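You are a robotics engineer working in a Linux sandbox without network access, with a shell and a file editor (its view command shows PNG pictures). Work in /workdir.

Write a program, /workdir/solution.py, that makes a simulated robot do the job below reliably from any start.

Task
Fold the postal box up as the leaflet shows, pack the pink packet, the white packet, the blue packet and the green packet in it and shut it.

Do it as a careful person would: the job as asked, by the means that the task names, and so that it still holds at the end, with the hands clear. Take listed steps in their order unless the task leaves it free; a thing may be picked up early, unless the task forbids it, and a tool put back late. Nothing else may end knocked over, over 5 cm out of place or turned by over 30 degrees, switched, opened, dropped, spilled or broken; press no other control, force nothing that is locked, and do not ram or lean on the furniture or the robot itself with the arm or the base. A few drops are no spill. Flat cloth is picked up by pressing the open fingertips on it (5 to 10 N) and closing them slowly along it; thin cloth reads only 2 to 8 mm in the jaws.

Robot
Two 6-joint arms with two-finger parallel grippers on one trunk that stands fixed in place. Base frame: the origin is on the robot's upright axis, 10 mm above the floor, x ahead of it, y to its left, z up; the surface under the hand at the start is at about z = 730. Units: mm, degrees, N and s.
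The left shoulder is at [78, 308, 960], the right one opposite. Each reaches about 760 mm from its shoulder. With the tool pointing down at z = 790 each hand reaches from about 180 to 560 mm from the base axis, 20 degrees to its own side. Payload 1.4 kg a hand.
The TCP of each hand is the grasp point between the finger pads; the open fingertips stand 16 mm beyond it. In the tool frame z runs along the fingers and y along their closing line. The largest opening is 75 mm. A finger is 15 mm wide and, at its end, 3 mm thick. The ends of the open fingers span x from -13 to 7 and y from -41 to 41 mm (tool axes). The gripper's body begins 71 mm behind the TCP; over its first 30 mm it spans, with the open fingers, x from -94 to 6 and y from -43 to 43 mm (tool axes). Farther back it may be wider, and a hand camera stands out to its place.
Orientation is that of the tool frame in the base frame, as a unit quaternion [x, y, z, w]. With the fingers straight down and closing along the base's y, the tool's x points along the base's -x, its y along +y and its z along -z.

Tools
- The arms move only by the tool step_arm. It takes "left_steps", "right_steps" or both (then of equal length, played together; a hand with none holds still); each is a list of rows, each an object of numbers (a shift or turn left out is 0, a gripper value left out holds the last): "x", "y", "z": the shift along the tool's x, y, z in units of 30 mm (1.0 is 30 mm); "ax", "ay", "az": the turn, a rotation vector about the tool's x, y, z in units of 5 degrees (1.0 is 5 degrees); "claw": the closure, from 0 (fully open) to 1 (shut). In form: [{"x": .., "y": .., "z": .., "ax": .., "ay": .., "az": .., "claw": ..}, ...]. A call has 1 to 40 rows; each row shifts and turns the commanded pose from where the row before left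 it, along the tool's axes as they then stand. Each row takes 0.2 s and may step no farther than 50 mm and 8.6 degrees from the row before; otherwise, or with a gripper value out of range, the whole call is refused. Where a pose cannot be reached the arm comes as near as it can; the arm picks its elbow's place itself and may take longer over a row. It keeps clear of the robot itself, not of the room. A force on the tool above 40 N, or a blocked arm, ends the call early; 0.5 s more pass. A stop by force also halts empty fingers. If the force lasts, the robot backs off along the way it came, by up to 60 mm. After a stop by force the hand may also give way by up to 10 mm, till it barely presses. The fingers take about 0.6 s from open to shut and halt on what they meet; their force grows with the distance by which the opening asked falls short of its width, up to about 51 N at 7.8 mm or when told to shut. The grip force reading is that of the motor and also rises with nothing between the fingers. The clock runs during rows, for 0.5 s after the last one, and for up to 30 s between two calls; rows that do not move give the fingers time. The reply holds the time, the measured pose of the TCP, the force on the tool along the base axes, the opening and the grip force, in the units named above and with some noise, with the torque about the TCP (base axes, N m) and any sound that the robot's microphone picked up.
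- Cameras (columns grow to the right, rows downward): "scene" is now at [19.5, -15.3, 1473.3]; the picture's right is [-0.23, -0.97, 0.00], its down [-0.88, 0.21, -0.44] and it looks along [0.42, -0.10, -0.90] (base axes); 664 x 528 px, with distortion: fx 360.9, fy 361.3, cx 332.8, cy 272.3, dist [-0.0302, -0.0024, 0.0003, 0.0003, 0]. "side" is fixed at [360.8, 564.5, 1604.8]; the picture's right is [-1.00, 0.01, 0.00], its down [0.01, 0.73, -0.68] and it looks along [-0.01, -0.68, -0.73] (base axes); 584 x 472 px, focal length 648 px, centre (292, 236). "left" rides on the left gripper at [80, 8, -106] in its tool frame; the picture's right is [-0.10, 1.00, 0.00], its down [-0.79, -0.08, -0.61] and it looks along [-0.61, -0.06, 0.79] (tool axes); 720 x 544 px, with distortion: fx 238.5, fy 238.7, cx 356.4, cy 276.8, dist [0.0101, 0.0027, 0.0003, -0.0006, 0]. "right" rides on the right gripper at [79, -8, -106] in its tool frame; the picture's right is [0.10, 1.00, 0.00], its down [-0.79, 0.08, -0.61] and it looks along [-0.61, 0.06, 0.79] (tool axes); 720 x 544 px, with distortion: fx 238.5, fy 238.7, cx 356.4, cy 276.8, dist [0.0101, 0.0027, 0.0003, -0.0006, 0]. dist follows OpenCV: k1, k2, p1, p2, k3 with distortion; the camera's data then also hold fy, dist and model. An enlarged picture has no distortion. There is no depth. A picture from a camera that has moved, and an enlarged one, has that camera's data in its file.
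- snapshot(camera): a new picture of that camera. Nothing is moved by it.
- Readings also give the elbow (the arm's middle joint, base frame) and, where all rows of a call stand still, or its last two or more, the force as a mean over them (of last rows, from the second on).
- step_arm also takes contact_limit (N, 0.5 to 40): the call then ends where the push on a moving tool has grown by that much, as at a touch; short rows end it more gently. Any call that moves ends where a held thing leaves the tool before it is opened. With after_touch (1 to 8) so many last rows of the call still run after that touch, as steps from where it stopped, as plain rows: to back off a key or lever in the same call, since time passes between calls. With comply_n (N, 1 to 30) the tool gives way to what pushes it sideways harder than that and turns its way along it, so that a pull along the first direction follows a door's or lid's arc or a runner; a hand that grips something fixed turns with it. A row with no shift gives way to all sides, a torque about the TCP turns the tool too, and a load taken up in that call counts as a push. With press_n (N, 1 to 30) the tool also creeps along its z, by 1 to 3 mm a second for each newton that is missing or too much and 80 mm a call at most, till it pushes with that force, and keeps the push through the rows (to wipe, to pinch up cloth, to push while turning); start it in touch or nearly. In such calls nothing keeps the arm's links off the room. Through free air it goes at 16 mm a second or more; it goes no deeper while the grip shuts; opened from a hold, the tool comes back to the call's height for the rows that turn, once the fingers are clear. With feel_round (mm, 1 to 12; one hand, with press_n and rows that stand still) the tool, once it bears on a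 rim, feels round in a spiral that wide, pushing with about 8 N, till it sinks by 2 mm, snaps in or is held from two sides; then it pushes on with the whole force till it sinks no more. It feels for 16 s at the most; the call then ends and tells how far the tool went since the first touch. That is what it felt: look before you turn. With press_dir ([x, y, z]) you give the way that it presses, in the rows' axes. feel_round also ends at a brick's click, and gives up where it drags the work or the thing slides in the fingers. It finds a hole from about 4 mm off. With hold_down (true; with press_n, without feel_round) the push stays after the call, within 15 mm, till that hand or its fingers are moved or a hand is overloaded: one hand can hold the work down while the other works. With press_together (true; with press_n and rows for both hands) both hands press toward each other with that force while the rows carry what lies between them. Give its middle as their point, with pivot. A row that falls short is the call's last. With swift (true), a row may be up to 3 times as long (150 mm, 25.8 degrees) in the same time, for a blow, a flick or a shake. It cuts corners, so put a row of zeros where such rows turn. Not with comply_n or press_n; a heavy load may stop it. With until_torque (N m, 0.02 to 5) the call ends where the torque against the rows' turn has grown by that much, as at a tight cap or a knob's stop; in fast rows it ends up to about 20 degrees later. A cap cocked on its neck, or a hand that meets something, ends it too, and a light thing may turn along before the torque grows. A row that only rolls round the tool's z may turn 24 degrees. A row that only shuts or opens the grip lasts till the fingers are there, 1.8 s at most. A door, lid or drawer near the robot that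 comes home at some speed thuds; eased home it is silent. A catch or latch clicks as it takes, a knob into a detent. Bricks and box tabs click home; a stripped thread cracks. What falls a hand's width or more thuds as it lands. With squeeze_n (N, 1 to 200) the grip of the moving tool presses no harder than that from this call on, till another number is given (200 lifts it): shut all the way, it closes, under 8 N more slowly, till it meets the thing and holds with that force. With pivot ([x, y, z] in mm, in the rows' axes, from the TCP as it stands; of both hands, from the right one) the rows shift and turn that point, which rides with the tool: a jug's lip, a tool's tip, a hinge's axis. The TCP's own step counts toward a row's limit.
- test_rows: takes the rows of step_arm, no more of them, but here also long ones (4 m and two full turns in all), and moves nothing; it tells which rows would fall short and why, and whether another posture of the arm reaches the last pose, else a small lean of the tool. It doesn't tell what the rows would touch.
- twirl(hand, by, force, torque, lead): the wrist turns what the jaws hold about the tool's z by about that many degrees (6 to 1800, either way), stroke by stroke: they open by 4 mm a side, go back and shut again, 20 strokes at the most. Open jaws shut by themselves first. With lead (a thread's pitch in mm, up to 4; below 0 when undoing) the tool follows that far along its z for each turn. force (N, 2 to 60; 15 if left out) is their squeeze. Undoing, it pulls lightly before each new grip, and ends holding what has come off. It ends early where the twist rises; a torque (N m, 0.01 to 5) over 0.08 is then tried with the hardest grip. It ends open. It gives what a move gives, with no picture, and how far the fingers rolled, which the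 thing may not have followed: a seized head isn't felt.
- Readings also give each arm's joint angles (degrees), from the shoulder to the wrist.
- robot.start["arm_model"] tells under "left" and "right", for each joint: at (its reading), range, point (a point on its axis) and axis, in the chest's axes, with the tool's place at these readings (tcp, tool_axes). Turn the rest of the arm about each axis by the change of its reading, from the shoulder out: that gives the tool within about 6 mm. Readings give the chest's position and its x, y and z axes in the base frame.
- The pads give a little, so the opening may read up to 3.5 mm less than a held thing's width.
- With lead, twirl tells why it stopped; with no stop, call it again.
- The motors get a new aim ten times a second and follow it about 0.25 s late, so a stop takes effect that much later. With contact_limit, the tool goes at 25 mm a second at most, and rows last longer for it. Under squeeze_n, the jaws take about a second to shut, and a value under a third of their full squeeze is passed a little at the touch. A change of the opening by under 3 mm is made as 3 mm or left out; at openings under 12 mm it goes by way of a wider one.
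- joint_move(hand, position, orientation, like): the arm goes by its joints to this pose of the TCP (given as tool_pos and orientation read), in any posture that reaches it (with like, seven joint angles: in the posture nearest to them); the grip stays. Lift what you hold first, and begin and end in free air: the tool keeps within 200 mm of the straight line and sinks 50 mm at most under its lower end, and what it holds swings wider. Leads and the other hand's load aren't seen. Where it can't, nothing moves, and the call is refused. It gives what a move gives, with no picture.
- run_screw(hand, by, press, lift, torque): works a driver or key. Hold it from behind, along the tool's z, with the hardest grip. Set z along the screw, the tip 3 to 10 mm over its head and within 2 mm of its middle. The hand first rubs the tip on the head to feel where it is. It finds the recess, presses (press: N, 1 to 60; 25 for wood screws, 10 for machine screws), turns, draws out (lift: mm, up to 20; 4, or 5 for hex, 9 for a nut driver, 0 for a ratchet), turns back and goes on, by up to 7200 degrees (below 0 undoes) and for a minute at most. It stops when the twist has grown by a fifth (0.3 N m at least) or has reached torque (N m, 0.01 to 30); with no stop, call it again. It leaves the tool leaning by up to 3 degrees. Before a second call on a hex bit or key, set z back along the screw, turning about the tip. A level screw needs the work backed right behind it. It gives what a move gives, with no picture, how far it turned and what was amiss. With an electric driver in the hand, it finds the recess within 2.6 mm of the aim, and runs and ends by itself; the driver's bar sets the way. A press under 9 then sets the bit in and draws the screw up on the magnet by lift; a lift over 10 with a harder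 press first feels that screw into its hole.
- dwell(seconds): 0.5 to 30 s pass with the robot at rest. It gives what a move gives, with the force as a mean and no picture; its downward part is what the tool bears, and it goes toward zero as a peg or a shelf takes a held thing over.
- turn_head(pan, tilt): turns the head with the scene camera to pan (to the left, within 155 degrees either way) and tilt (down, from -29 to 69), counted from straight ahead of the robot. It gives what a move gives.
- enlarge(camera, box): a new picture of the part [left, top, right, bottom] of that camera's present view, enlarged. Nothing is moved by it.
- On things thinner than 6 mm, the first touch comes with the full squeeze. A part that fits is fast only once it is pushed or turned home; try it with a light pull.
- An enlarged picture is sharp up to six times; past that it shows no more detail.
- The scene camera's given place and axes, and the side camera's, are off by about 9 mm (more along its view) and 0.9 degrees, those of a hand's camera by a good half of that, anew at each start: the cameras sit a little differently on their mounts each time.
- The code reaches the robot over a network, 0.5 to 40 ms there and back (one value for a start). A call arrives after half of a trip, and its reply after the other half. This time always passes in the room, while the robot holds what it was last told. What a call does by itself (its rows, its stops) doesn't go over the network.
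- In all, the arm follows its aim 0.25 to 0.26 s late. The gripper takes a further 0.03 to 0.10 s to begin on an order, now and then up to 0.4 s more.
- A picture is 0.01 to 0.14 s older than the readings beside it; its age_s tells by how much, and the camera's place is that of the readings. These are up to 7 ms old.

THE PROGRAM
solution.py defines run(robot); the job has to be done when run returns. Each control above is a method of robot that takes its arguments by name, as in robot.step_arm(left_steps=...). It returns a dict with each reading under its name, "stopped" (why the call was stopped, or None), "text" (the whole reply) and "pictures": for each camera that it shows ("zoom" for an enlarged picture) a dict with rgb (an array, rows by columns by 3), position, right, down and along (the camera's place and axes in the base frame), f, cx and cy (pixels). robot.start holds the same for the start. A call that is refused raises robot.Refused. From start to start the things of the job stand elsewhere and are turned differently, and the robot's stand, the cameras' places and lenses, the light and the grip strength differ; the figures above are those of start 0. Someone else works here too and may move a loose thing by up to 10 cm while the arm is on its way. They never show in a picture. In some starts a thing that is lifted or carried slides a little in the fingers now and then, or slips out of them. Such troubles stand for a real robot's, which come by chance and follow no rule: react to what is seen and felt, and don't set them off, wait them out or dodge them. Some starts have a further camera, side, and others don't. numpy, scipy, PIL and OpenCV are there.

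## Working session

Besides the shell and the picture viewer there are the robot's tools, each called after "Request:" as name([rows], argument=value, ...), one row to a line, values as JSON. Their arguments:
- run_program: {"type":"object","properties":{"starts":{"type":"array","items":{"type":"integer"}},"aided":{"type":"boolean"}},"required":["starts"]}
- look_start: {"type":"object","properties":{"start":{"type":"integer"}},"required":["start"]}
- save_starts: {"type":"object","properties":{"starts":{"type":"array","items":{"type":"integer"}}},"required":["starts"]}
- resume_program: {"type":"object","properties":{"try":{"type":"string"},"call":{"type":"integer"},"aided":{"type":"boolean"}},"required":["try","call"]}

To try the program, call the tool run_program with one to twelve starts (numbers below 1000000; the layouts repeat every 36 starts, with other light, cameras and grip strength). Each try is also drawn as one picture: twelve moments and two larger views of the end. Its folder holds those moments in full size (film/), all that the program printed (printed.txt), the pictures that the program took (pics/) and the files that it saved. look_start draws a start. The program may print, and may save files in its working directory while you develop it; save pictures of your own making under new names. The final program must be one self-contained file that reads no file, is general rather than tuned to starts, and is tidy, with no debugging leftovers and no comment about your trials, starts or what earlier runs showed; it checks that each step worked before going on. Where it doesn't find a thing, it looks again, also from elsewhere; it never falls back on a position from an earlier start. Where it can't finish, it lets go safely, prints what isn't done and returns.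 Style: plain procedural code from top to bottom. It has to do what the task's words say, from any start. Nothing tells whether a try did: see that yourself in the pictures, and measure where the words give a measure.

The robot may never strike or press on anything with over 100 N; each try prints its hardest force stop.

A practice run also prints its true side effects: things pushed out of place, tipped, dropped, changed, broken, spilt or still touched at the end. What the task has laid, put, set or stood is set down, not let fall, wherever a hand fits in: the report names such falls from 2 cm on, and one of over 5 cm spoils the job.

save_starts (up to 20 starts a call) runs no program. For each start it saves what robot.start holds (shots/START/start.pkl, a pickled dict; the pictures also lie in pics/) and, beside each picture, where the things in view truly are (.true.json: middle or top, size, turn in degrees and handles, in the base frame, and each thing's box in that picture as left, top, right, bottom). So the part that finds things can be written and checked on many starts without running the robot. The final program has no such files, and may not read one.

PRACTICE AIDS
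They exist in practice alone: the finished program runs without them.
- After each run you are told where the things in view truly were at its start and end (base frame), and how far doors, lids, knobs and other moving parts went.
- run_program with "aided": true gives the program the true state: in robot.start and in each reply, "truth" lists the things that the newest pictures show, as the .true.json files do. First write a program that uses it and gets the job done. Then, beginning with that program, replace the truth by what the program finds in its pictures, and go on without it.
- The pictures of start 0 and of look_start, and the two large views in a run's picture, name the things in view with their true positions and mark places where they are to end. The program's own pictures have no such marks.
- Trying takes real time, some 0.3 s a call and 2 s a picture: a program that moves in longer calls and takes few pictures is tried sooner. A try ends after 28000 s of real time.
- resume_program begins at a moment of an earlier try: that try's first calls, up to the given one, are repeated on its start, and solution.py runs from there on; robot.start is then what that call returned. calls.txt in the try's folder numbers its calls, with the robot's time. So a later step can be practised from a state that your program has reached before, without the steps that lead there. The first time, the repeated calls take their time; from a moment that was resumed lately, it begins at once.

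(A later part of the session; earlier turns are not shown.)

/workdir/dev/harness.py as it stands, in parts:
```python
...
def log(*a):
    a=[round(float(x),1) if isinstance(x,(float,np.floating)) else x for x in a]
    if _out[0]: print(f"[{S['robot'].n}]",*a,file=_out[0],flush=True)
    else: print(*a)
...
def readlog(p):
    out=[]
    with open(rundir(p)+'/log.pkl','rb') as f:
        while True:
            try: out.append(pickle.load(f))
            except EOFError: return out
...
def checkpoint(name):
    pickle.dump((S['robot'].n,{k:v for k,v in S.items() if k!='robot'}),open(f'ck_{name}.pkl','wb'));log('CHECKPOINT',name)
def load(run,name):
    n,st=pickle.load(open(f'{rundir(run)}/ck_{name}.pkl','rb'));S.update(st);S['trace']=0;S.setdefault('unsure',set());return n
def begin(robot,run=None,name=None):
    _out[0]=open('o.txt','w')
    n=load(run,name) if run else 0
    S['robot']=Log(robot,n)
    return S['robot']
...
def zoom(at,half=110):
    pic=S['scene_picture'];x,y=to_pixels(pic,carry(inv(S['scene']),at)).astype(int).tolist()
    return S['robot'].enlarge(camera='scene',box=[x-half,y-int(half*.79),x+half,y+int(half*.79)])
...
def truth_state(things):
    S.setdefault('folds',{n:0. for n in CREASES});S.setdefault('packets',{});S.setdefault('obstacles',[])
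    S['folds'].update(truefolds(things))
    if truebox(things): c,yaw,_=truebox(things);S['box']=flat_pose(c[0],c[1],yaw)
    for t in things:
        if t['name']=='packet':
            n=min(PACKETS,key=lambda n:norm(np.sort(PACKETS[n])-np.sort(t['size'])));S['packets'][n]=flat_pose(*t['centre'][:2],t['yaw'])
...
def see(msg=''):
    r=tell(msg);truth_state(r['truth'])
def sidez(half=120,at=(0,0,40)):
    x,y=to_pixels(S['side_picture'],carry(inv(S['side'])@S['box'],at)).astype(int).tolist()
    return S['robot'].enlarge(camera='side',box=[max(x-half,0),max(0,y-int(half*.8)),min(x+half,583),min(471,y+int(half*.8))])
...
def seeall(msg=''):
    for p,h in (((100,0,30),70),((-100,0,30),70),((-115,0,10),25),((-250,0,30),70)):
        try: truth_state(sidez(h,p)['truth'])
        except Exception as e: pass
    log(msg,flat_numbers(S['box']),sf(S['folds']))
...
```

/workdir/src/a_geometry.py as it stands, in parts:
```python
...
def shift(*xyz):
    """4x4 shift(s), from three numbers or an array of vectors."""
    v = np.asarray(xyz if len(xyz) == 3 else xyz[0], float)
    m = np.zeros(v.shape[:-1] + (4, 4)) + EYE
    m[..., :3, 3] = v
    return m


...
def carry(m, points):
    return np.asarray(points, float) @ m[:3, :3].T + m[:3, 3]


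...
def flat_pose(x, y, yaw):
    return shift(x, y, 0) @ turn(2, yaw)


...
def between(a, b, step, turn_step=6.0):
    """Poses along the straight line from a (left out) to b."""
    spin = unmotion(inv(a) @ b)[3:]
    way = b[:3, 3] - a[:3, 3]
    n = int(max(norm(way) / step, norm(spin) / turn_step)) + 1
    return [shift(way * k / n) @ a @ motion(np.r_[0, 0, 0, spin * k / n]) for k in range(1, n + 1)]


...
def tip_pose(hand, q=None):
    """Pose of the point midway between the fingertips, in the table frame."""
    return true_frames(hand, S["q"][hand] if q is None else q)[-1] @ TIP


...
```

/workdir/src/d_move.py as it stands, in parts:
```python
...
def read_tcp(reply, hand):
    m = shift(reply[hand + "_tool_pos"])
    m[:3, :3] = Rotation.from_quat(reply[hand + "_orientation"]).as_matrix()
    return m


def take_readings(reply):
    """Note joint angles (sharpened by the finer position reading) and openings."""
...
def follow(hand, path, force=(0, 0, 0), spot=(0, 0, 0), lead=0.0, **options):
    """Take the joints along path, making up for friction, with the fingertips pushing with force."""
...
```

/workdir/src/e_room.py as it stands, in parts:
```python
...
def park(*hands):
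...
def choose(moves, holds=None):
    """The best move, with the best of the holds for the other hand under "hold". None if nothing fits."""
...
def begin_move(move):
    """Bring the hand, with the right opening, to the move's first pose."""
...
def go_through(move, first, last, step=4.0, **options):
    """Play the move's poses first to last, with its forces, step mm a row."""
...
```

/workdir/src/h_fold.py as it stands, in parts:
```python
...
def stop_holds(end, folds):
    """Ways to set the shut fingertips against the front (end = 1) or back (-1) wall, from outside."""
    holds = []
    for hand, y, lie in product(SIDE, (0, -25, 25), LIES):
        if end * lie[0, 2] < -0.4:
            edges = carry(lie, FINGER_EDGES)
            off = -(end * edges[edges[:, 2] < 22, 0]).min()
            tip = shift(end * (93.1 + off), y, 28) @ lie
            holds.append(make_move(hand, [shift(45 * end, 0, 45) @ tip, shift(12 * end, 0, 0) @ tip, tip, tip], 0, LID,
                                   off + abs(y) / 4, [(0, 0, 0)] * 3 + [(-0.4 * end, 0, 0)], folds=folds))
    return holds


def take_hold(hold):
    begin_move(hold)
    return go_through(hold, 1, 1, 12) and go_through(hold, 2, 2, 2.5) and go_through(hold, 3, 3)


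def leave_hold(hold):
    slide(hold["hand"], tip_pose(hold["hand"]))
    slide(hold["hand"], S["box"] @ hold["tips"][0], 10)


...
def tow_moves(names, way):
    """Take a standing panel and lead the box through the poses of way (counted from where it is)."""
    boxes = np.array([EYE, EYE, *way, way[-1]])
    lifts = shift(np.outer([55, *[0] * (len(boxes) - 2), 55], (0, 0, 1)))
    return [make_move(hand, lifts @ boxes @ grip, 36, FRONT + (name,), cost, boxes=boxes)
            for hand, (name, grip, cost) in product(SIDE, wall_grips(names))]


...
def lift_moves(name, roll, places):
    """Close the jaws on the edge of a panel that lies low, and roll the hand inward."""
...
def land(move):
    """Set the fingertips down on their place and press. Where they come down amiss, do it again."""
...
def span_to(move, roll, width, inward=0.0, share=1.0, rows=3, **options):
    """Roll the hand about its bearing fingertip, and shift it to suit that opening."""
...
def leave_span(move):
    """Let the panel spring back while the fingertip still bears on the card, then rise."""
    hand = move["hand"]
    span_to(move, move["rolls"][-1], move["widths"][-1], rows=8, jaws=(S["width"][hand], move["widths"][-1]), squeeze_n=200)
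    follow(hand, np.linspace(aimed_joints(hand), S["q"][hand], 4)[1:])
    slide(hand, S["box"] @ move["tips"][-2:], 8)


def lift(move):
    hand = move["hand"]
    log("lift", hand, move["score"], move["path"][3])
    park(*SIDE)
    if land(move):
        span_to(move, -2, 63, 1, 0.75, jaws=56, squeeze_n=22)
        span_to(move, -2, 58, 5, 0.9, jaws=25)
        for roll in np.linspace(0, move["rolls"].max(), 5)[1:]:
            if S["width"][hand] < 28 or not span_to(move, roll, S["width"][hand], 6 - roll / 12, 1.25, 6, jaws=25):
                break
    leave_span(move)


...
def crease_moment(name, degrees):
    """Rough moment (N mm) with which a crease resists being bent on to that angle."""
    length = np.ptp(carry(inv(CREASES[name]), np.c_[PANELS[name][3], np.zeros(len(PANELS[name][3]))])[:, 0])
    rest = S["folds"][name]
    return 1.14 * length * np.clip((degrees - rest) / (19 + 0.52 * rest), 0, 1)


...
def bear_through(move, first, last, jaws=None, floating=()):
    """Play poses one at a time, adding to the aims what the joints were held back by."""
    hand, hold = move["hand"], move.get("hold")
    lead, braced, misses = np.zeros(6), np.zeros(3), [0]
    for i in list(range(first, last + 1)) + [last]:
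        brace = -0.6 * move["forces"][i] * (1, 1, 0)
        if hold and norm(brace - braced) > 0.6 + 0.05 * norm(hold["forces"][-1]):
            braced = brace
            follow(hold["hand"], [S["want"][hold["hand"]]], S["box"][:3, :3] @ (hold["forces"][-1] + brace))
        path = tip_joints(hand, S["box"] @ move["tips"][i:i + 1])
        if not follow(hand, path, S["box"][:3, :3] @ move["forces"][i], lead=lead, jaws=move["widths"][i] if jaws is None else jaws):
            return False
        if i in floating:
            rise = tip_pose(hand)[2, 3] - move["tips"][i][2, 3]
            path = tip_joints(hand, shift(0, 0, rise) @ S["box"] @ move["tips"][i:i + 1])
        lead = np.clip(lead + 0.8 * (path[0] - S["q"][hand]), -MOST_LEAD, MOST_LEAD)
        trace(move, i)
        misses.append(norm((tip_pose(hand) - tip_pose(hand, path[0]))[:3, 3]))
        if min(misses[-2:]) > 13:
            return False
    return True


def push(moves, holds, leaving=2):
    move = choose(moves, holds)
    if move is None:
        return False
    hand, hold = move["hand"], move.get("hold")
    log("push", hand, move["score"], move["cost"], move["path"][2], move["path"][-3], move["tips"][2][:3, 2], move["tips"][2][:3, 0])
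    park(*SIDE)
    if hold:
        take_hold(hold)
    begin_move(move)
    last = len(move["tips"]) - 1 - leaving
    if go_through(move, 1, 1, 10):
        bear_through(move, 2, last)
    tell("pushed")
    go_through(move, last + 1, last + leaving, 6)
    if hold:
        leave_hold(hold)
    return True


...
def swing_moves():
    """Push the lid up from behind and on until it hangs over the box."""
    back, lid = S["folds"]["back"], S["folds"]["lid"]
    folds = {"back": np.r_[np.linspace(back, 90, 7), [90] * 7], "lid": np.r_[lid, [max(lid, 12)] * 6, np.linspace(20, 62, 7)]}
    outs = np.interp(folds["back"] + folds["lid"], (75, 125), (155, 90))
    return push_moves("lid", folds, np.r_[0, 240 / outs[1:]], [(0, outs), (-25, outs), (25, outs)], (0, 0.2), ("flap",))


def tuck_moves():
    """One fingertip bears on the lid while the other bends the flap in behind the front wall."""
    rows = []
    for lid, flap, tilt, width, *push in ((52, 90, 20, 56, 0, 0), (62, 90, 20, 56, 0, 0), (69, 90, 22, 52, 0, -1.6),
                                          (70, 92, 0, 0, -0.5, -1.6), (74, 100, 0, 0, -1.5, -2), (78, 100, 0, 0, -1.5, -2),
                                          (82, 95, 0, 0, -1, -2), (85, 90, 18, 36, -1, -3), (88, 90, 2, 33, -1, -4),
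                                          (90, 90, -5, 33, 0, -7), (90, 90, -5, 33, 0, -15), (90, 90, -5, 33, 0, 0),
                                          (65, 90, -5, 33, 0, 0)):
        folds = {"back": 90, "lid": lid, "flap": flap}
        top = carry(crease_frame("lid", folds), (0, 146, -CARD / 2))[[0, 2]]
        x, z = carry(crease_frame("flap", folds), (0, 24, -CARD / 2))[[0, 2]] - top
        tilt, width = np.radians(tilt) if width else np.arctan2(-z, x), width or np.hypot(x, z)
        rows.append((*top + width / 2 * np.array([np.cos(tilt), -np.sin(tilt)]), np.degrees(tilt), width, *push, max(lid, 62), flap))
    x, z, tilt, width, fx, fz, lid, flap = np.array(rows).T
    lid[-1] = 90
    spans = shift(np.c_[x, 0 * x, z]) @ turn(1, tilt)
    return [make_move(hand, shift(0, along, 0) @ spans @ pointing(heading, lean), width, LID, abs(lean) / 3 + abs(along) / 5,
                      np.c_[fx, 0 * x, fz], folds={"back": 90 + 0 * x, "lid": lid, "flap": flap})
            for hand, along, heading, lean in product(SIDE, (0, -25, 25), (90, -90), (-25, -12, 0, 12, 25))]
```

```bash
cd /workdir; dev/o | cut -c1-150 | sed 's/front 90 top 79 inner 102//; s/RS 89 RFE 90//; s/LS 89 LFE 90//'
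```

```text
/workdir/runs/053_start25
[704]  [501.  71.  55.] front 90 top 79 inner 101 flap 57  RBE -3  LBE 83 LW 82
[714]  ([478.0, 36.0, 736.0], 56.0, 0) flap 57 LW 82
[714] lift right 51.7 [ 50.5  41.2 105.7  39.3  92.6  -1.6]
[717] land [-0.2  0.1  1.5]
[729]  [476.  38.  56.]  flap 57  RBE -3  LBE 83 LW 82
[729] lift right 49.8 [ 51.   41.3 105.6  39.4  92.5  -1.2]
[734] land [-3.8  0.8  1.5]
[746]  [473.  40.  56.]  flap 57  RBE -3  LBE 83 LW 82
[746] lift right 46.9 [ 51.5  41.2 105.7  39.4  92.4  -0.7]
[751] land [-0.1  0.4  1.5]
[763]  [471.  41.  55.]  flap 57  RBE -3  LBE 83 LW 82
[763] lift right 42.3 [ 52.3  41.4 105.2  39.7  92.3   1.1]
[768] land [-0.5  1.4  1.7]
[781]  [469.  43.  55.]  flap 57  RBE -3 RW 6  LBE 83 LW 82
[781] lift right 40.6 [ 52.7  41.5 105.1  39.7  92.2   1.5]
[786] land [-0.4  1.   1.7]
[800]  [467.  44.  55.]  flap 57  RBE -3 RW 27  LBE 83 LW 82
[800] nip right 58.5 [ 28.6  33.9 117.2  13.9 106.6 -26. ]
[805] land [-0.2  1.8  2.1]
[823]  [467.  45.  55.]  flap 57  RBE -3 RW 27  LBE 83 LW 91
[832]  ([413.0, 44.0, 736.0], 71.0, 0) flap 57
[832] push right 30.2 23.1 [ 33.3  27.1 138.6  -8.9  44.3 -23.7] [ 35.9  36.4 119.9  -2.1  45.4 -20.3] [ 0.7  0.4 -0.6] [-0.7  0.2 -0.7]
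[852] pushed ([413.0, 44.0, 736.0], 71.0, 0) front 90 top 77 inner 102 RS 89 RBE 159 RW 27 LS 89 LBE 83
[855] True
[861]  [413.  44.  71.]  flap 57  RBE 84 RW 27  LBE 83 LW 91
[861] CHECKPOINT ears
[861] right 0.6 44.4
[887]  [413.  44.  72.]  back 13 lid -1 flap 57  RBE 84 RW 27  LBE 83 LW 91
[888] back 12.0 lid -0.8
[888] push right 14.0 28.8 [-17.5  39.6 122.6  18.9  40.5   4.1] [ 19.6  22.9 102.2  19.5  52.2  54. ] [ 0.8 -0.  -0.6] [ 0.  1. -0.]
[906] pushed ([413.0, 44.0, 736.0], 72.0, 0) front 90 top 77 inner 102 back 90 lid 15 flap 57 RS 89 RBE 90 LS 89 LW 91
[909] True
[915]  [413.  44.  72.]  back 12 lid -1 flap 57  RBE 84 RW 27  LBE 83 LW 91
[916] back 28.5 lid -0.7
[916] CHECKPOINT up
[916] pink ('left', 54.25, 5.75)
[919]  left tip [328.9 -73.9   6.8] want [330.3 -75.9   6.8] dq [ 0.1 -0.2  0.3  0.3 -0.   0.1] F [-1.3  1.   1.3] 75.0 0.1
[920]  left tip [328.8 -73.5   5.1] want [330.3 -75.9   6.8] dq [ 0.  -0.2  0.8 -0.4 -0.   0.1] F [ 0.6 -0.2  1.8] 43.8 8.9
[922]  left tip [22.8 36.9 89.7] want [24.  35.7 91.8] dq [ 0.1  0.2  0.2 -0.3 -0.1  0.2] F [-1.4 -3.9  0.2] 43.8 9.8
[923]  left tip [24.2 38.5  7.4] want [24.  35.7  6.8] dq [ 0.  -0.5  0.6 -0.1 -0.2 -0.1] F [0.3 0.2 2.5] 43.8 9.9
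[925] white ('left', 57.75, 2.25)
[928]  left tip [236.  -38.7   5. ] want [235.5 -40.6   5.4] dq [-0.1 -0.1  0.3  0.1  0.1 -0. ] F [ 0.2 -0.5  1.7] 74.8 0.0
[929]  left tip [235.8 -37.7   2.6] want [235.5 -40.6   5.4] dq [-0.   0.   0.7 -0.4  0.2 -0. ] F [-0.   0.1  0.8] 41.9 6.5
[931]  left tip [ 23.7 -51.6  88.6] want [ 24.  -51.5  90.4] dq [-0.   0.3 -0.1 -0.1 -0.2 -0.1] F [ 0.7  4.  -0.6] 41.9 6.3
[932]  left tip [ 24.1 -47.7   5.7] want [ 24.  -51.4   5.4] dq [-0.  -0.7  1.3 -0.4 -0.3 -0.1] F [-0.8 -2.   1.6] 41.9 6.6
[934] blue ('left', np.float64(43.12950997769633), 16.25)
[937]  left tip [ 180.1 -134.9   13. ] want [ 179.7 -136.6   13.1] dq [-0.1 -0.3  0.7 -0.2  0.  -0. ] F [ 0.5 -1.2  1.9] 74.8 0.0
[938]  left tip [ 180.2 -133.9    9.2] want [ 179.7 -136.6   13.1] dq [-0.  -0.4  1.7 -1.2  0.1 -0. ] F [-0.1  3.6  1.8] 46.7 7.0
[940]  left tip [-44.3 -48.9  92.4] want [-45.5 -51.5  98.1] dq [ 0.   0.2  0.9 -0.6  0.2 -0.1] F [-2.8 -9.8 -0.8] 46.7 6.3
[941]  left tip [-44.5 -50.5  11.9] want [-45.5 -51.4  13.1] dq [-0.1  0.1  0.1  0.1  0.1 -0. ] F [ 0.1 -1.5  1.5] 46.7 6.1
[943] green None
[945]  ([413.0, 44.0, 736.0], 72.0, 0) lid -1 flap 57 LW 91
[945] CHECKPOINT packed
```

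```bash
cd /workdir; python3 - <<'E'
exec(open('/workdir/dev/harness.py').read())
load(53,'ears')
for n,c,k,r in readlog(53):
    if (717<=n<=728 or 786<=n<=794) and c=='step_arm':
        take_readings(r);truth_state(r['truth']);w=S['width']['right']
        T=inv(S['box']@CREASES['right wing'])@tip_pose('right')
        print(n,round(S['folds']['right wing']),w,r['right_finger_force'],carry(T,[(-5,w/2,0),(7,w/2,0),(-5,-w/2,0),(7,-w/2,0)])[:,1:].ravel())
E
sed -n 47,65p runs/044_start25/o.txt | cut -c1-120
```

```text
717 0 75.0 0.1 [ 53.9   0.2  54.    1.4 -21.    3.  -21.    4.2]
718 0 75.0 0.1 [ 56.5  -1.2  56.5   0.  -18.5   0.6 -18.5   1.8]
719 0 59.0 15.0 [ 40.1  -1.2  40.1   0.1 -18.9   0.5 -18.8   1.8]
720 1 58.0 20.7 [ 38.1  -1.1  38.1   0.1 -19.9   0.8 -19.8   2. ]
721 0 34.6 0.0 [ 14.5   7.4  14.1   8.6 -19.5   1.3 -19.9   2.5]
722 0 25.0 0.0 [  1.1  10.2   0.6  11.3 -22.    0.9 -22.6   1.9]
723 0 68.2 0.1 [ 51.9   3.5  51.9   4.7 -16.3   1.  -16.2   2.2]
724 0 68.5 0.1 [ 50.4   7.   50.5   8.2 -18.    5.1 -18.    6.3]
725 0 68.5 0.0 [ 44.6  56.2  44.6  57.4 -23.9  56.1 -23.9  57.3]
786 6 74.6 0.0 [ 54.4   0.4  54.4   1.7 -20.2   2.9 -20.1   4.2]
787 6 74.8 0.2 [ 56.9  -1.1  57.    0.2 -17.8   0.8 -17.8   2.1]
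788 7 57.7 9.8 [ 39.6  -1.1  39.6   0.1 -18.1   0.8 -18.1   2. ]
789 9 52.6 16.3 [ 37.1  -0.1  37.2   1.2 -15.5   1.  -15.4   2.3]
790 27 41.9 12.7 [33.6 10.9 33.4 12.2 -7.2  1.4 -7.5  2.7]
791 37 36.3 19.8 [29.6 16.8 29.1 18.  -3.2  1.3 -3.7  2.5]
792 49 35.8 20.2 [24.3 22.3 23.6 23.3 -4.4  0.9 -5.1  1.9]
793 60 35.1 21.3 [19.1 26.5 18.3 27.4 -4.8  0.9 -5.7  1.8]
794 27 67.9 0.1 [66.9  7.4 66.9  8.5 -0.7  1.1 -0.6  2.2]
[788] lift right 56.8 [ 51.9  42.2 100.8  31.1  91.2  -2.5]
[794] land [-4.7  0.1  0.9]
[796] land [ 2.6 -0.5  1.1]
[798] RW 0 | roll -2 -2 at 1 2 -1 | F -0 1 -25 w 63 61 21 | box -0 2 -0
[799] RW 0 | roll -2 -2 at 1 0 -1 | F -0 -2 -26 w 58 61 20 | box -0 2 -0
[800] RW 21 | roll 11 11 at 1 -1 -1 | F 1 -1 -22 w 61 60 18 | box -0 2 -0
[801] RW 34 | roll 22 23 at 1 10 -1 | F 0 -3 -19 w 60 47 10 | box -0 2 -0
[802] RW 38 | roll 33 35 at 2 16 -1 | F 0 -5 -18 w 47 36 20 | box 0 0 -0
[803] RW 18 | roll 44 46 at 2 15 -2 | F -0 -5 -20 w 36 25 0 | box 0 0 -0
[809]  [506.  93.  60.] front 90 top 79 inner 102 flap 81 RS 89 RFE 90 RBE -3 RW 18 LS 89 LFE 90 LBE 83 LW 82
[809] lift right 58.5 [ 49.5  37.8 109.3  27.   90.7  -6.9]
[814] land [-0.9  0.9  0.9]
[816] RW 18 | roll -2 -2 at -2 6 -0 | F 0 1 -22 w 63 59 15 | box -0 2 0
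[817] RW 21 | roll -2 -0 at -2 12 -0 | F 0 -4 -21 w 58 48 13 | box 0 1 0
[818] RW 37 | roll 11 14 at -2 22 0 | F -0 -5 -16 w 48 35 20 | box 1 0 0
[819] RW 49 | roll 22 26 at -2 21 -0 | F 0 -7 -14 w 35 35 17 | box 1 0 0
[820] RW 61 | roll 33 37 at -2 20 1 | F -0 -7 -15 w 35 34 19 | box 1 0 0
[821] RW 75 | roll 44 47 at -2 20 4 | F 0 -7 -15 w 34 29 13 | box 1 0 0
[827]  [512.  91.  61.] front 90 top 79 inner 102 flap 81 RS 89 RFE 90 RBE -3 RW 37 LS 89 LFE 90 LBE 83 LW 82
```

```bash
cd /workdir; cat >> dev/harness.py <<'E'
def rejoin(robot,run,name):
    # resume at a moment without a checkpoint
    robot=begin(robot,run,name)
    if robot.start['truth']:
        take_readings(robot.start);S['want']=dict(S['q']);S['aim']={h:read_tcp(robot.start,h) for h in SIDE};S['unsure']=set(SIDE)
    seeall();park(*SIDE);return robot
def towto(*p):
    tow(choose(tow_moves(['front','left side','right side'],between(EYE,inv(S['box'])@flat_pose(*p),40,10))));park(*SIDE);see()
E
cat > solution.py <<'E'
exec(open('/workdir/dev/harness.py').read())
def run(robot):
    robot=rejoin(robot,43,'wings');checkpoint('flat')
    S['trace']=1;S['watch']=();n='right wing'
    for press,inward,sq in ((25,5,22),(28,9,26)):
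        m=choose(lift_moves(n,44,(0,-25,25)));h=m['hand'];m['forces']=m['forces']*press/25
        log(m['lie'][:3,2])
        land(m)
        span_to(m,-2,63,1,.75,jaws=56,squeeze_n=sq)
        span_to(m,-2,58,inward,.9,jaws=25)
        for roll in (-1,0,1.5,3,5,7,9,12):
            span_to(m,roll,S['width'][h],inward,1+min(roll+1,10)/25,2,jaws=25)
            if S['width'][h]<36: break
        leave_span(m);seeall()
        if S['folds'][n]>3: break
E
```

```text
(no output)
```

Request:
resume_program(try="053_start25", call=778, aided=true)

```text
start 25: the program ran to its end; ended at 1212 s after 28 calls; force stops 0; side effects: none; picture: runs/054_start25/film.png
truly, at the start (base frame, mm): postal box middle [399.0, -1.0, 736.0], turned 151.0 degrees; packet middle [579.0, 335.0, 748.0], turned -2.0 degrees; postal box inside top [398.0, -2.0, 738.0], turned 151.0 degrees; packet middle [517.0, 255.0, 744.0], turned 3.0 degrees; packet middle [587.0, 162.0, 745.0], turned -153.0 degrees; packet middle [694.0, 255.0, 749.0], turned -61.0 degrees; postal box back wall middle [344.0, -103.0, 736.0], turned to -0.0 degrees (shut 90.0, open 0.0); postal box right back ear middle [229.0, -40.0, 736.0], turned to 0.0 degrees (shut 90.0, open 0.0); postal box lid middle [291.0, -200.0, 736.0], turned to 0.0 degrees (shut 90.0, open 0.0); postal box right side middle [284.0, 61.0, 736.0], turned to 0.0 degrees (shut 90.0, open 0.0); postal box right lid wing middle [183.0, -145.0, 736.0], turned to 0.0 degrees (shut 90.0, open 0.0); postal box left back ear middle [459.0, -164.0, 736.0], turned to 0.0 degrees (shut 90.0, open 0.0); postal box left side middle [514.0, -63.0, 736.0], turned to 0.0 degrees (shut 90.0, open 0.0); postal box right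 front ear middle [340.0, 165.0, 736.0], turned to -0.0 degrees (shut 90.0, open 0.0); postal box left lid wing middle [395.0, -260.0, 736.0], turned to 0.0 degrees (shut 90.0, open 0.0); postal box front wall middle [454.0, 101.0, 736.0], turned to -0.0 degrees (shut 90.0, open 0.0)
truly, at the end (base frame, mm): postal box middle [477.0, 37.0, 736.0], turned 146.0 degrees; packet middle [579.0, 335.0, 748.0], turned -2.0 degrees; postal box inside top [476.0, 36.0, 738.0], turned 146.0 degrees; packet middle [517.0, 255.0, 744.0], turned 3.0 degrees; packet middle [592.0, 169.0, 745.0], turned -154.0 degrees; packet middle [694.0, 255.0, 749.0], turned -61.0 degrees; postal box right lid wing middle [249.0, -86.0, 737.0], turned to 3.4 degrees (shut 90.0, open 0.0); postal box right back ear middle [323.0, 2.0, 760.0], turned to -3.4 degrees (shut 90.0, open 0.0); postal box lid middle [351.0, -151.0, 736.0], turned to 0.0 degrees (shut 90.0, open 0.0); postal box back wall middle [413.0, -59.0, 736.0], turned to -0.0 degrees (shut 90.0, open 0.0); postal box lid flap middle [297.0, -231.0, 753.0], turned to 57.2 degrees (shut 90.0, open 0.0); postal box right side middle [388.0, 97.0, 760.0], turned to 88.8 degrees (shut 90.0, open 0.0); postal box left lid wing middle [437.0, -212.0, 755.0], turned to 82.1 degrees (shut 90.0, open 0.0); postal box left back ear middle [493.0, -83.0, 761.0], turned to 83.4 degrees (shut 90.0, open 0.0); postal box right front ear middle [462.0, 154.0, 761.0], turned to 89.6 degrees (shut 90.0, open 0.0); postal box left side middle [566.0, -22.0, 760.0], turned to 88.8 degrees (shut 90.0, open 0.0)
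truly, parts that move: postal box back wall turns from 90 (shut) to 0 (open) degrees: -0 at the start, -0.7 to -0 on the way, -0 at the end; postal box right back ear turns from 90 (shut) to 0 (open) degrees: 0 at the start, -3.4 to 0 on the way, -3.4 at the end; postal box lid turns from 90 (shut) to 0 (open) degrees: 0 at the start, 0 to 0.2 on the way, 0 at the end; postal box right side turns from 90 (shut) to 0 (open) degrees: 0 at the start, 0 to 88.8 on the way, 88.8 at the end; postal box right lid wing turns from 90 (shut) to 0 (open) degrees: 0 at the start, 0 to 19.2 on the way, 3.4 at the end; postal box left back ear turns from 90 (shut) to 0 (open) degrees: 0 at the start, 0 to 83.4 on the way, 83.4 at the end; postal box left side turns from 90 (shut) to 0 (open) degrees: 0 at the start, 0 to 88.8 on the way, 88.8 at the end; postal box right front ear turns from 90 (shut) to 0 (open) degrees: -0 at the start, -0 to 89.6 on the way, 89.6 at the end
```

```bash
cd /workdir; dev/o | cut -c1-150 | sed 's/front 90 top 79 inner 102//; s/RS 89 RFE 90//; s/LS 89 LFE 90//'; sed -n 775,781p runs/053*/calls.txt | cut -c1-100
```

```text
/workdir/runs/054_start25
[704]  [478.  36.  56.] front 90 top 77 inner 102  RBE -3  LBE 83 LW 82
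[707] CHECKPOINT flat
[707] [-0.1  0.  -1. ]
[710] land [-2.9 -0.8  1.7]
[712] RW 0 | roll -2 -2 at -2 3 -0 | F -0 1 -26 w 63 61 15 | box -0 2 -0
[713] RW 1 | roll -2 -2 at -2 2 -0 | F -0 -3 -26 w 58 60 20 | box -0 2 -0
[714] RW 4 | roll -1 0 at -2 6 -0 | F 0 -2 -25 w 60 57 18 | box -0 2 -0
[715] RW 5 | roll 0 1 at -2 6 -0 | F -0 -2 -25 w 57 56 20 | box -0 2 -0
[716] RW 7 | roll 2 2 at -2 6 -0 | F 0 -2 -25 w 56 55 21 | box -0 2 -0
[717] RW 10 | roll 3 5 at -2 9 0 | F 0 -2 -25 w 55 52 18 | box -0 2 -0
[718] RW 12 | roll 5 8 at -2 15 0 | F 0 -3 -25 w 52 45 15 | box -0 2 -0
[719] RW 15 | roll 7 11 at -3 19 0 | F 0 -4 -24 w 45 40 16 | box -0 2 -0
[720] RW 16 | roll 9 14 at -2 21 -0 | F 0 -5 -22 w 40 37 18 | box -0 2 -0
[721] RW 19 | roll 12 17 at -3 21 0 | F 0 -5 -22 w 37 37 18 | box 0 1 -0
[722] RW 3 | roll 0 6 at -3 24 0 | F 0 0 -26 w 68 68 0 | box 0 1 -0
[728]  [477.  37.  56.] front 90 top 77 inner 102 flap 57  RBE -3 RW 3  LBE 83 LW 82
775 1168.0 s step_arm
776 1170.8 s step_arm
777 1173.4 s step_arm
778 1174.5 s step_arm
779 1176.2 s step_arm
780 1183.5 s step_arm
781 1183.6 s enlarge
```

```bash
cd /workdir; sed -i 's/^def rejoin(robot,run,name):/def rejoin(robot,run,name,call):/; s/^    robot=begin(robot,run,name)$/    robot=begin(robot,run,name);robot.n=call/' dev/harness.py
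cat > solution.py <<'E'
exec(open('/workdir/dev/harness.py').read())
def run(robot):
    robot=begin(robot,54,'flat');robot.n=785
    S['watch']=();n='right wing'
    for press,inward,sq,rows,share in [(25,5,22,4,1.25),(25,5,22,12,1.25),(25,5,22,4,.9),(25,9,22,4,1.25),(25,9,30,4,1.25),(25,7,16,8,1.1)]*3:
        S['folds'][n]=0
        m=choose(lift_moves(n,44,(0,-25,25)));h=m['hand'];m['forces']=m['forces']*press/25
        land(m)
        span_to(m,-2,63,1,.75,jaws=56,squeeze_n=sq)
        span_to(m,-2,60,inward,.9,jaws=25)
        S['trace']=1
        span_to(m,5,S['width'][h],inward,share,rows,jaws=25);S['trace']=0
        span_to(m,-2,S['width'][h],0,.5,4,jaws=25)
        leave_span(m);truth_state(zoom(carry(S['box'],[-30,0,40]),130)['truth'])
E
```

```text
(no output)
```

Request:
resume_program(try="054_start25", call=785, aided=true)

```text
start 25: the program ran to its end; ended at 1514 s after 233 calls; force stops 0; side effects: none; picture: runs/055_start25/film.png
truly, at the start (base frame, mm): postal box middle [399.0, -1.0, 736.0], turned 151.0 degrees; packet middle [579.0, 335.0, 748.0], turned -2.0 degrees; postal box inside top [398.0, -2.0, 738.0], turned 151.0 degrees; packet middle [517.0, 255.0, 744.0], turned 3.0 degrees; packet middle [587.0, 162.0, 745.0], turned -153.0 degrees; packet middle [694.0, 255.0, 749.0], turned -61.0 degrees; postal box back wall middle [344.0, -103.0, 736.0], turned to -0.0 degrees (shut 90.0, open 0.0); postal box right back ear middle [229.0, -40.0, 736.0], turned to 0.0 degrees (shut 90.0, open 0.0); postal box lid middle [291.0, -200.0, 736.0], turned to 0.0 degrees (shut 90.0, open 0.0); postal box right side middle [284.0, 61.0, 736.0], turned to 0.0 degrees (shut 90.0, open 0.0); postal box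 right lid wing middle [183.0, -145.0, 736.0], turned to 0.0 degrees (shut 90.0, open 0.0); postal box left back ear middle [459.0, -164.0, 736.0], turned to 0.0 degrees (shut 90.0, open 0.0); postal box left side middle [514.0, -63.0, 736.0], turned to 0.0 degrees (shut 90.0, open 0.0); postal box right front ear middle [340.0, 165.0, 736.0], turned to -0.0 degrees (shut 90.0, open 0.0); postal box left lid wing middle [395.0, -260.0, 736.0], turned to 0.0 degrees (shut 90.0, open 0.0); postal box front wall middle [454.0, 101.0, 736.0], turned to -0.0 degrees (shut 90.0, open 0.0)
truly, at the end (base frame, mm): postal box middle [453.0, 59.0, 736.0], turned 142.0 degrees; packet middle [579.0, 335.0, 748.0], turned -2.0 degrees; postal box inside top [452.0, 58.0, 738.0], turned 142.0 degrees; packet middle [517.0, 255.0, 744.0], turned 3.0 degrees; packet middle [592.0, 169.0, 745.0], turned -154.0 degrees; packet middle [694.0, 255.0, 749.0], turned -61.0 degrees; postal box right lid wing middle [217.0, -49.0, 736.0], turned to 0.1 degrees (shut 90.0, open 0.0); postal box right back ear middle [297.0, 34.0, 760.0], turned to -3.4 degrees (shut 90.0, open 0.0); postal box lid middle [315.0, -120.0, 736.0], turned to 0.0 degrees (shut 90.0, open 0.0); postal box lid flap middle [256.0, -197.0, 753.0], turned to 56.9 degrees (shut 90.0, open 0.0); postal box back wall middle [382.0, -32.0, 736.0], turned to -0.0 degrees (shut 90.0, open 0.0); postal box left lid wing middle [396.0, -186.0, 755.0], turned to 81.8 degrees (shut 90.0, open 0.0); postal box right side middle [368.0, 125.0, 760.0], turned to 88.7 degrees (shut 90.0, open 0.0); postal box left back ear middle [461.0, -62.0, 761.0], turned to 83.3 degrees (shut 90.0, open 0.0); postal box left side middle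 [538.0, -6.0, 760.0], turned to 88.7 degrees (shut 90.0, open 0.0); postal box right front ear middle [445.0, 177.0, 761.0], turned to 89.6 degrees (shut 90.0, open 0.0)
truly, parts that move: postal box back wall turns from 90 (shut) to 0 (open) degrees: -0 at the start, -0.2 to -0 on the way, -0 at the end; postal box right back ear turns from 90 (shut) to 0 (open) degrees: 0 at the start, -3.4 to 0 on the way, -3.4 at the end; postal box lid turns from 90 (shut) to 0 (open) degrees: 0 at the start, 0 to 0.2 on the way, 0 at the end; postal box right side turns from 90 (shut) to 0 (open) degrees: 0 at the start, 0 to 88.8 on the way, 88.7 at the end; postal box right lid wing turns from 90 (shut) to 0 (open) degrees: 0 at the start, 0 to 13.7 on the way, 0.1 at the end; postal box left back ear turns from 90 (shut) to 0 (open) degrees: 0 at the start, 0 to 83.4 on the way, 83.3 at the end; postal box left side turns from 90 (shut) to 0 (open) degrees: 0 at the start, 0 to 88.8 on the way, 88.7 at the end; postal box right front ear turns from 90 (shut) to 0 (open) degrees: -0 at the start, -0 to 89.6 on the way, 89.6 at the end
```

```bash
cd /workdir; dev/o | grep -v land | cut -c1-150 
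```

```text
/workdir/runs/055_start25
[792] RW 0 | roll 5 5 at -1 3 -0 | F 0 -0 -25 w 61 51 0 | box -0 2 -0
[805] RW 0 | roll 5 5 at -0 7 -0 | F 0 -0 -23 w 60 36 0 | box -0 4 -0
[818] RW 11 | roll 5 6 at 1 7 0 | F 1 -3 -21 w 59 53 13 | box -0 2 -0
[831] RW 13 | roll 5 5 at 2 0 -0 | F 1 -5 -22 w 61 60 18 | box 0 1 -0
[844] RW 9 | roll 5 6 at 4 10 0 | F 1 -6 -22 w 52 41 13 | box 2 -5 -0
[857] RW 8 | roll 5 4 at -1 0 -0 | F 1 -3 -21 w 62 62 15 | box 0 1 -1
[870] RW 0 | roll 5 5 at -0 6 -0 | F 1 -1 -21 w 58 38 0 | box -0 2 -0
[883] RW 13 | roll 5 7 at 2 12 -0 | F 1 -2 -22 w 61 50 15 | box 0 1 -1
[896] RW 13 | roll 5 6 at 2 9 -0 | F 1 -3 -22 w 60 54 18 | box -0 2 -1
[909] RW 12 | roll 5 5 at 1 1 -0 | F 1 -5 -22 w 61 60 18 | box 0 1 0
[922] RW 10 | roll 5 7 at 4 13 -1 | F 1 -7 -21 w 52 40 14 | box 2 -4 0
[935] RW 10 | roll 5 4 at -0 -1 -1 | F 1 -3 -22 w 60 60 10 | box 0 1 0
[948] RW 12 | roll 5 6 at 2 7 -0 | F 1 -2 -22 w 58 54 16 | box -0 2 0
[961] RW 14 | roll 5 7 at 1 10 -0 | F 1 -2 -22 w 58 51 16 | box -0 2 0
[974] RW 12 | roll 5 5 at 1 6 -0 | F 1 -3 -21 w 60 55 17 | box 0 1 0
[987] RW 12 | roll 5 5 at 1 3 -1 | F 1 -6 -21 w 59 56 18 | box 0 1 0
[1000] RW 11 | roll 5 7 at 0 16 -1 | F 1 -7 -20 w 53 39 15 | box 1 -2 0
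[1013] RW 11 | roll 5 4 at 0 -1 -0 | F 1 -3 -21 w 63 63 10 | box 0 1 -1
```

```bash
cd /workdir; python3 - <<'E'
p='src/h_fold.py';s=open(p).read()
s=s.replace('''        span_to(move, -2, 63, 1, 0.75, jaws=56, squeeze_n=22)
        span_to(move, -2, 58, 5, 0.9, jaws=25)''','''        span_to(move, -2, 63, 1, 0.75, jaws=56, squeeze_n=0.85 * press)
        span_to(move, -2, 60, 0.36 * press, 0.9, jaws=25)''').replace('S["width"][hand], 6 - roll / 12, 1.25, 6','S["width"][hand], 0.36 * press - roll / 12, 1.2, 6')
s=s.replace('''def lift(move):
    hand = move["hand"]''','''def lift(move):
    hand, press = move["hand"], -move["forces"][3][2]''')
s=s.replace("tip = shift(end * (93.1 + off), y, 28) @ lie","tip = shift(end * (93.1 + off), y, 36) @ lie").replace("edges[edges[:, 2] < 22, 0]","edges[edges[:, 2] < 14, 0]").replace("[(-0.4 * end, 0, 0)], folds=folds))","[(-0.4 * end, 0, 0)], folds=folds, lead=0.0))")
s=s.replace('''        if hold and norm(brace - braced) > 0.6 + 0.05 * norm(hold["forces"][-1]):
            braced = brace
            follow(hold["hand"], [S["want"][hold["hand"]]], S["box"][:3, :3] @ (hold["forces"][-1] + brace))
''','''        if hold:
            place = S["want"][hold["hand"]]
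            yielded = "lead" in hold and norm((tip_pose(hold["hand"]) - tip_pose(hold["hand"], place))[:3, 3]) > 2.5
            if yielded:
                hold["lead"] = np.clip(hold["lead"] + 0.8 * (place - S["q"][hold["hand"]]), -MOST_LEAD, MOST_LEAD)
            if yielded or norm(brace - braced) > 0.6 + 0.05 * norm(hold["forces"][-1]):
                braced = brace
                follow(hold["hand"], [place], S["box"][:3, :3] @ (hold["forces"][-1] + brace), lead=hold.get("lead", 0.0))
''')
a=s.index("    for lid, flap, tilt, width, *push in");b=s.index('        folds = {"back": 90, "lid": lid, "flap": flap}')
s=s[:a]+'''    rest = S["folds"]["flap"]
    for lid, flap, tilt, width, down in ((52, rest, 12, 72, 0), (62, rest, 12, 72, 0), (68, rest, 16, 68, 1.6),
                                         (68, max(rest, 70), 0, 0, 1.6), (68, max(rest, 86), 0, 0, 1.6), (69, 103, 0, 0, 1.6),
                                         (73, 103, 0, 0, 2), (78, 103, 0, 0, 2), (82, 96, 0, 0, 2), (85, rest, 18, 36, 4),
                                         (88, rest, 2, 33, 5), (90, rest, -5, 33, 8), (90, rest, -5, 33, 15),
                                         (90, rest, -5, 33, 0), (55, rest, -5, 33, 0)):
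        push = -crease_moment("flap", flap) / 30
'''+s[b:]
s=s.replace("(0, 24, -CARD / 2))[[0, 2]] - top","(0, 28, -CARD / 2))[[0, 2]] - top").replace("width, *push, max(lid, 62), flap))","width, push, 0.3 * push - down,\n                     max(lid, 62), flap))")
open(p,'w').write(s)
s=open('runs/053_start25/solution.py').read()
s=s[:s.index("def towto")]+"def run(robot):\n    robot=begin(robot,54,'flat');robot.n=785\n"+s[s.index("    for n in ('right wing','left wing')"):]
s+='''    S['trace']=1;S['watch']=()
    m=choose(swing_moves(),stop_holds(1,{'back':90,'lid':62}));a=m['hand'];b=OTHER[a];log(a,m['score'],m['tips'][2][:3,2],m['tips'][-3][:3,2])
    take_hold(m['hold']);begin_move(m);go_through(m,1,1,10);ok=bear_through(m,2,15)
    S['folds'].update(back=90,lid=62);sidez(90,(0,0,60));S['m']=m;checkpoint('swung')
    if not ok: return
    leave_hold(m.pop('hold'));see()
    t=choose([k for k in tuck_moves() if k['hand']==b]);log(t['score'])
    begin_move(t);bear_through(t,1,2)
    go_through(m,16,17,8)
    k=choose([k for k in stop_holds(-1,{'back':90,'lid':70}) if k['hand']==a]);log(k['score'])
    take_hold(k);t['hold']=k;S['t']=t;checkpoint('backed')
    ok=bear_through(t,3,12);sidez(70,(0,0,40));checkpoint('pressed')
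    go_through(t,13,14,5);see();leave_hold(k);see();park(*SIDE);robot.dwell(seconds=20);see();sidez(70,(0,0,40))
'''
open('solution.py','w').write(s)
E
python3 dev/dry.py 150
```

```text
] pushed None 
[914] True
[920]  [415.  40.  70.] front 90 top 77 inner 102 RS 89 RFE 90 RBE 84 RW 95 LS 89 LFE 90 LBE 83 LW 95
[920] CHECKPOINT ears
 dry time 7.7Traceback (most recent call last):
  File "/workdir/dev/dry.py", line 28, in <module>
    try: run(Fake())
         ~~~^^^^^^^^
  File "<string>", line 21, in run
TypeError: 'NoneType' object is not subscriptable
```

Request:
resume_program(try="054_start25", call=785, aided=true)

```text
start 25: the program ran to its end; ended at 1662 s after 291 calls; force stops 0; side effects: none; picture: runs/056_start25/film.png
truly, at the start (base frame, mm): postal box middle [399.0, -1.0, 736.0], turned 151.0 degrees; packet middle [579.0, 335.0, 748.0], turned -2.0 degrees; postal box inside top [398.0, -2.0, 738.0], turned 151.0 degrees; packet middle [517.0, 255.0, 744.0], turned 3.0 degrees; packet middle [587.0, 162.0, 745.0], turned -153.0 degrees; packet middle [694.0, 255.0, 749.0], turned -61.0 degrees; postal box back wall middle [344.0, -103.0, 736.0], turned to -0.0 degrees (shut 90.0, open 0.0); postal box right back ear middle [229.0, -40.0, 736.0], turned to 0.0 degrees (shut 90.0, open 0.0); postal box lid middle [291.0, -200.0, 736.0], turned to 0.0 degrees (shut 90.0, open 0.0); postal box right side middle [284.0, 61.0, 736.0], turned to 0.0 degrees (shut 90.0, open 0.0); postal box right lid wing middle [183.0, -145.0, 736.0], turned to 0.0 degrees (shut 90.0, open 0.0); postal box left back ear middle [459.0, -164.0, 736.0], turned to 0.0 degrees (shut 90.0, open 0.0); postal box left side middle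 [514.0, -63.0, 736.0], turned to 0.0 degrees (shut 90.0, open 0.0); postal box right front ear middle [340.0, 165.0, 736.0], turned to -0.0 degrees (shut 90.0, open 0.0); postal box left lid wing middle [395.0, -260.0, 736.0], turned to 0.0 degrees (shut 90.0, open 0.0); postal box front wall middle [454.0, 101.0, 736.0], turned to -0.0 degrees (shut 90.0, open 0.0)
truly, at the end (base frame, mm): postal box middle [416.0, 47.0, 736.0], turned 164.0 degrees; packet middle [377.0, 83.0, 751.0], turned -15.0 degrees; postal box inside top [416.0, 46.0, 738.0], turned 164.0 degrees; packet middle [461.0, 57.0, 747.0], turned -15.0 degrees; packet middle [444.0, -10.0, 748.0], turned 166.0 degrees; packet middle [694.0, 255.0, 749.0], turned -61.0 degrees; plywood divider middle [93.0, -647.0, 793.0], turned -127.0 degrees; plywood divider middle [71.0, -677.0, 793.0], turned -127.0 degrees; plywood divider middle [48.0, -708.0, 793.0], turned -127.0 degrees; plywood divider middle [25.0, -738.0, 793.0], turned -127.0 degrees; divider holder middle [48.0, -708.0, 747.0], turned -127.0 degrees; plywood divider middle [3.0, -769.0, 793.0], turned -127.0 degrees
truly, parts that move: postal box back wall turns from 90 (shut) to 0 (open) degrees: -0 at the start, -0.2 to 90.5 on the way, 46.7 at the end; postal box right back ear turns from 90 (shut) to 0 (open) degrees: 0 at the start, -3.4 to 164.4 on the way, 86.6 at the end; postal box lid turns from 90 (shut) to 0 (open) degrees: 0 at the start, -1.6 to 80.6 on the way, 43.7 at the end; postal box right side turns from 90 (shut) to 0 (open) degrees: 0 at the start, 0 to 88.8 on the way, 88.7 at the end; postal box right lid wing turns from 90 (shut) to 0 (open) degrees: 0 at the start, 0 to 0.8 on the way, 0.2 at the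 end; postal box left back ear turns from 90 (shut) to 0 (open) degrees: 0 at the start, 0 to 90.1 on the way, 85.5 at the end; postal box left side turns from 90 (shut) to 0 (open) degrees: 0 at the start, 0 to 88.8 on the way, 88.7 at the end; postal box right front ear turns from 90 (shut) to 0 (open) degrees: -0 at the start, -0 to 89.6 on the way, 89.6 at the end
```

```bash
cd /workdir; dev/o | grep -v -e land -e tip | cut -c1-150 | sed 's/front 90 top 79 inner 102//; s/RS 89 RFE 90//; s/LS 89 LFE 90//'
```

```text
/workdir/runs/056_start25
[785] lift right 51.3 [ 50.5  41.1 106.   39.   92.5  -1.7]
[799]  [476.  37.  56.] front 90 top 77 inner 102 flap 57  RBE -3  LBE 83 LW 82
[799] lift right 49.8 [ 50.9  41.1 105.9  39.3  92.5  -1.3]
[816]  [474.  39.  56.] front 90 top 77 inner 102 flap 57  RBE -3  LBE 83 LW 82
[816] lift right 47.9 [ 51.3  41.2 105.8  39.3  92.5  -0.9]
[833]  [473.  40.  56.] front 90 top 77 inner 102 flap 57  RBE -3  LBE 83 LW 82
[833] lift right 46.9 [ 51.5  41.2 105.7  39.4  92.4  -0.7]
[849]  [471.  41.  56.] front 90 top 77 inner 102 flap 57  RBE -3  LBE 83 LW 82
[849] lift right 45.0 [ 51.9  41.1 105.9  39.3  92.4  -0.3]
[866]  [471.  42.  56.] front 90 top 77 inner 102 flap 57  RBE -3  LBE 83 LW 82
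[866] nip right 58.5 [ 27.6  34.5 116.1  13.7 106.2 -28. ]
[889]  [471.  42.  56.] front 90 top 77 inner 102 flap 57  RBE -3  LBE 83 LW 89
[898]  ([411.0, 45.0, 736.0], 71.0, 0) flap 57
[898] push right 35.0 23.0 [ 33.7  26.9 139.   -9.5  44.5 -23.2] [ 36.2  36.2 120.3  -2.6  45.5 -19.9] [ 0.7  0.4 -0.6] [-0.7  0.2 -0.7]
[918] pushed ([411.0, 45.0, 736.0], 71.0, 0) front 90 top 77 inner 102 RS 89 RBE 162 LS 89 LBE 83
[921] True
[927]  [411.  45.  71.] front 90 top 77 inner 102 flap 57  RBE 84  LBE 83 LW 89
[927] CHECKPOINT ears
[927] right 0.6 45.9
[953]  [411.  44.  72.] front 90 top 77 inner 102 back 13 lid -1 flap 57  RBE 84  LBE 83 LW 89
[954] back 12.0 lid -0.8
[954] push right 13.7 28.3 [-18.   39.9 122.9  18.9  39.5   3.3] [26.6 34.3 70.6 59.1 73.8 50.8] [ 0.8 -0.  -0.6] [ 0.  1. -0.]
[972] pushed ([411.0, 44.0, 736.0], 72.0, 0) front 90 top 77 inner 102 back 90 lid 14 flap 57 RS 89 RBE 90 LS 89 LW 89
[975] True
[981]  [411.  44.  72.] front 90 top 77 inner 102 back 12 lid -2 flap 57  RBE 84  LBE 83 LW 89
[982] back 28.0 lid -1.6
[982] CHECKPOINT up
[982] pink ('left', 54.25, 5.75)
[991] white ('left', 57.75, 2.25)
[1000] blue ('left', np.float64(43.128743729428855), 16.25)
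[1009] green None
[1011]  ([412.0, 45.0, 736.0], 72.0, 0) lid -2 flap 57 LW 89
[1011] CHECKPOINT packed
[1011] right 40.4 [ 0.8 -0.  -0.6] [ 0.4 -0.  -0.9]
[1020] 2 back 28/29 lid -2/-2  | err 1 1 2 | F 1 -1 0 w 0 36 | box -2 -1 -0 0
[1022] 3 back 38/50 lid 12/1  | err 4 -2 6 | F -0 0 -0 w 0 37 | box -4 -0 -0 0
[1024] 4 back 49/58 lid 12/2  | err 1 -1 2 | F -0 0 -0 w 0 37 | box -4 1 -0 0
[1025] 5 back 59/67 lid 12/3  | err 1 -1 -3 | F -0 -0 -0 w 0 37 | box -4 -0 -0 0
[1026] 6 back 69/77 lid 12/5  | err 3 -3 -1 | F 0 -1 -0 w 0 37 | box -3 0 -0 0
[1027] 7 back 80/85 lid 12/6  | err -1 -0 -1 | F 1 -1 -0 w 0 37 | box -3 0 1 0
[1028] 8 back 90/90 lid 12/12  | err -2 0 -1 | F 1 -1 -1 w 0 37 | box -3 0 1 0
[1029] 9 back 90/90 lid 20/18  | err -5 0 -4 | F 3 -0 -2 w 0 36 | box -3 -1 1 0
[1030] 10 back 90/90 lid 27/27  | err 1 -3 1 | F 3 -0 -2 w 0 37 | box -3 -2 2 0
[1031] 11 back 90/90 lid 34/34  | err 4 -2 7 | F 3 -0 -4 w 0 37 | box -3 -2 2 0
[1032] 12 back 90/90 lid 41/42  | err 2 -1 1 | F 2 0 -4 w 0 37 | box -3 -2 2 0
[1033] 13 back 90/90 lid 48/48  | err -1 0 -2 | F 2 0 -4 w 0 37 | box -3 -2 2 0
[1034] 14 back 90/90 lid 55/56  | err -2 1 -2 | F 1 0 -4 w 0 37 | box -3 -2 2 0
[1035] 15 back 90/90 lid 62/64  | err -1 1 -3 | F 1 0 -3 w 0 36 | box -3 -2 2 0
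[1036] 15 back 90/90 lid 62/63  | err -2 -0 -2 | F -1 0 1 w 0 37 | box -2 -2 2 0
[1037] CHECKPOINT swung
[1040]  ([413.0, 43.0, 736.0], 74.0, 0) front 90 top 77 inner 102 back 90 lid 63 flap 57 LS 89 LBE 90 LW 89
[1040] 56.0
[1043] 1 back 90/90 lid 62/63 flap 57/57  | err 1 -1 -1 | F -1 -1 -2 w 72 0 | box 0 -0 -0 0
[1044] 2 back 90/90 lid 68/69 flap 57/57  | err 1 1 -4 | F -0 -0 -2 w 68 0 | box 0 -0 -0 0
[1045] 2 back 90/90 lid 68/68 flap 57/57  | err 1 2 -2 | F 1 1 3 w 68 0 | box 0 -0 -0 0
[1046] 59.2
[1050] CHECKPOINT backed
[1052] 3 back 90/87 lid 68/65 flap 70/67  | err -4 2 8 | F -1 -1 -5 w 60 13 | box 3 -1 -0 0
[1054] 4 back 90/84 lid 68/71 flap 86/74  | err -3 2 -2 | F -4 -1 -7 w 58 6 | box 2 -1 -0 0
[1056] 5 back 90/85 lid 69/73 flap 103/94  | err -9 3 -8 | F -3 0 -2 w 58 2 | box 2 -0 -0 0
[1058] 6 back 90/87 lid 73/74 flap 103/95  | err -8 5 -6 | F -1 0 -0 w 57 2 | box 3 1 1 0
[1060] 7 back 90/88 lid 78/72 flap 103/106  | err -12 4 8 | F 1 -1 -3 w 49 10 | box 3 1 1 0
[1062] 8 back 90/90 lid 82/72 flap 96/103  | err -8 4 10 | F 2 0 -8 w 51 11 | box 3 1 1 0
[1063] CHECKPOINT pressed
[1064] STOPPED stopped in row 6 (left hand): the held thing left the tool; the commanded pose is now the measured one
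[1066]  ([416.0, 47.0, 736.0], 74.0, 0) front 90 top 77 inner 102 back 84 lid 66 flap 60 RBE 89 LBE 89 LW 89
[1069]  ([416.0, 47.0, 736.0], 74.0, 0) front 90 top 77 inner 102 back 83 lid 66 flap 60 RBE 89 LBE 89 LW 89
[1075]  ([416.0, 47.0, 736.0], 74.0, 0) 
```

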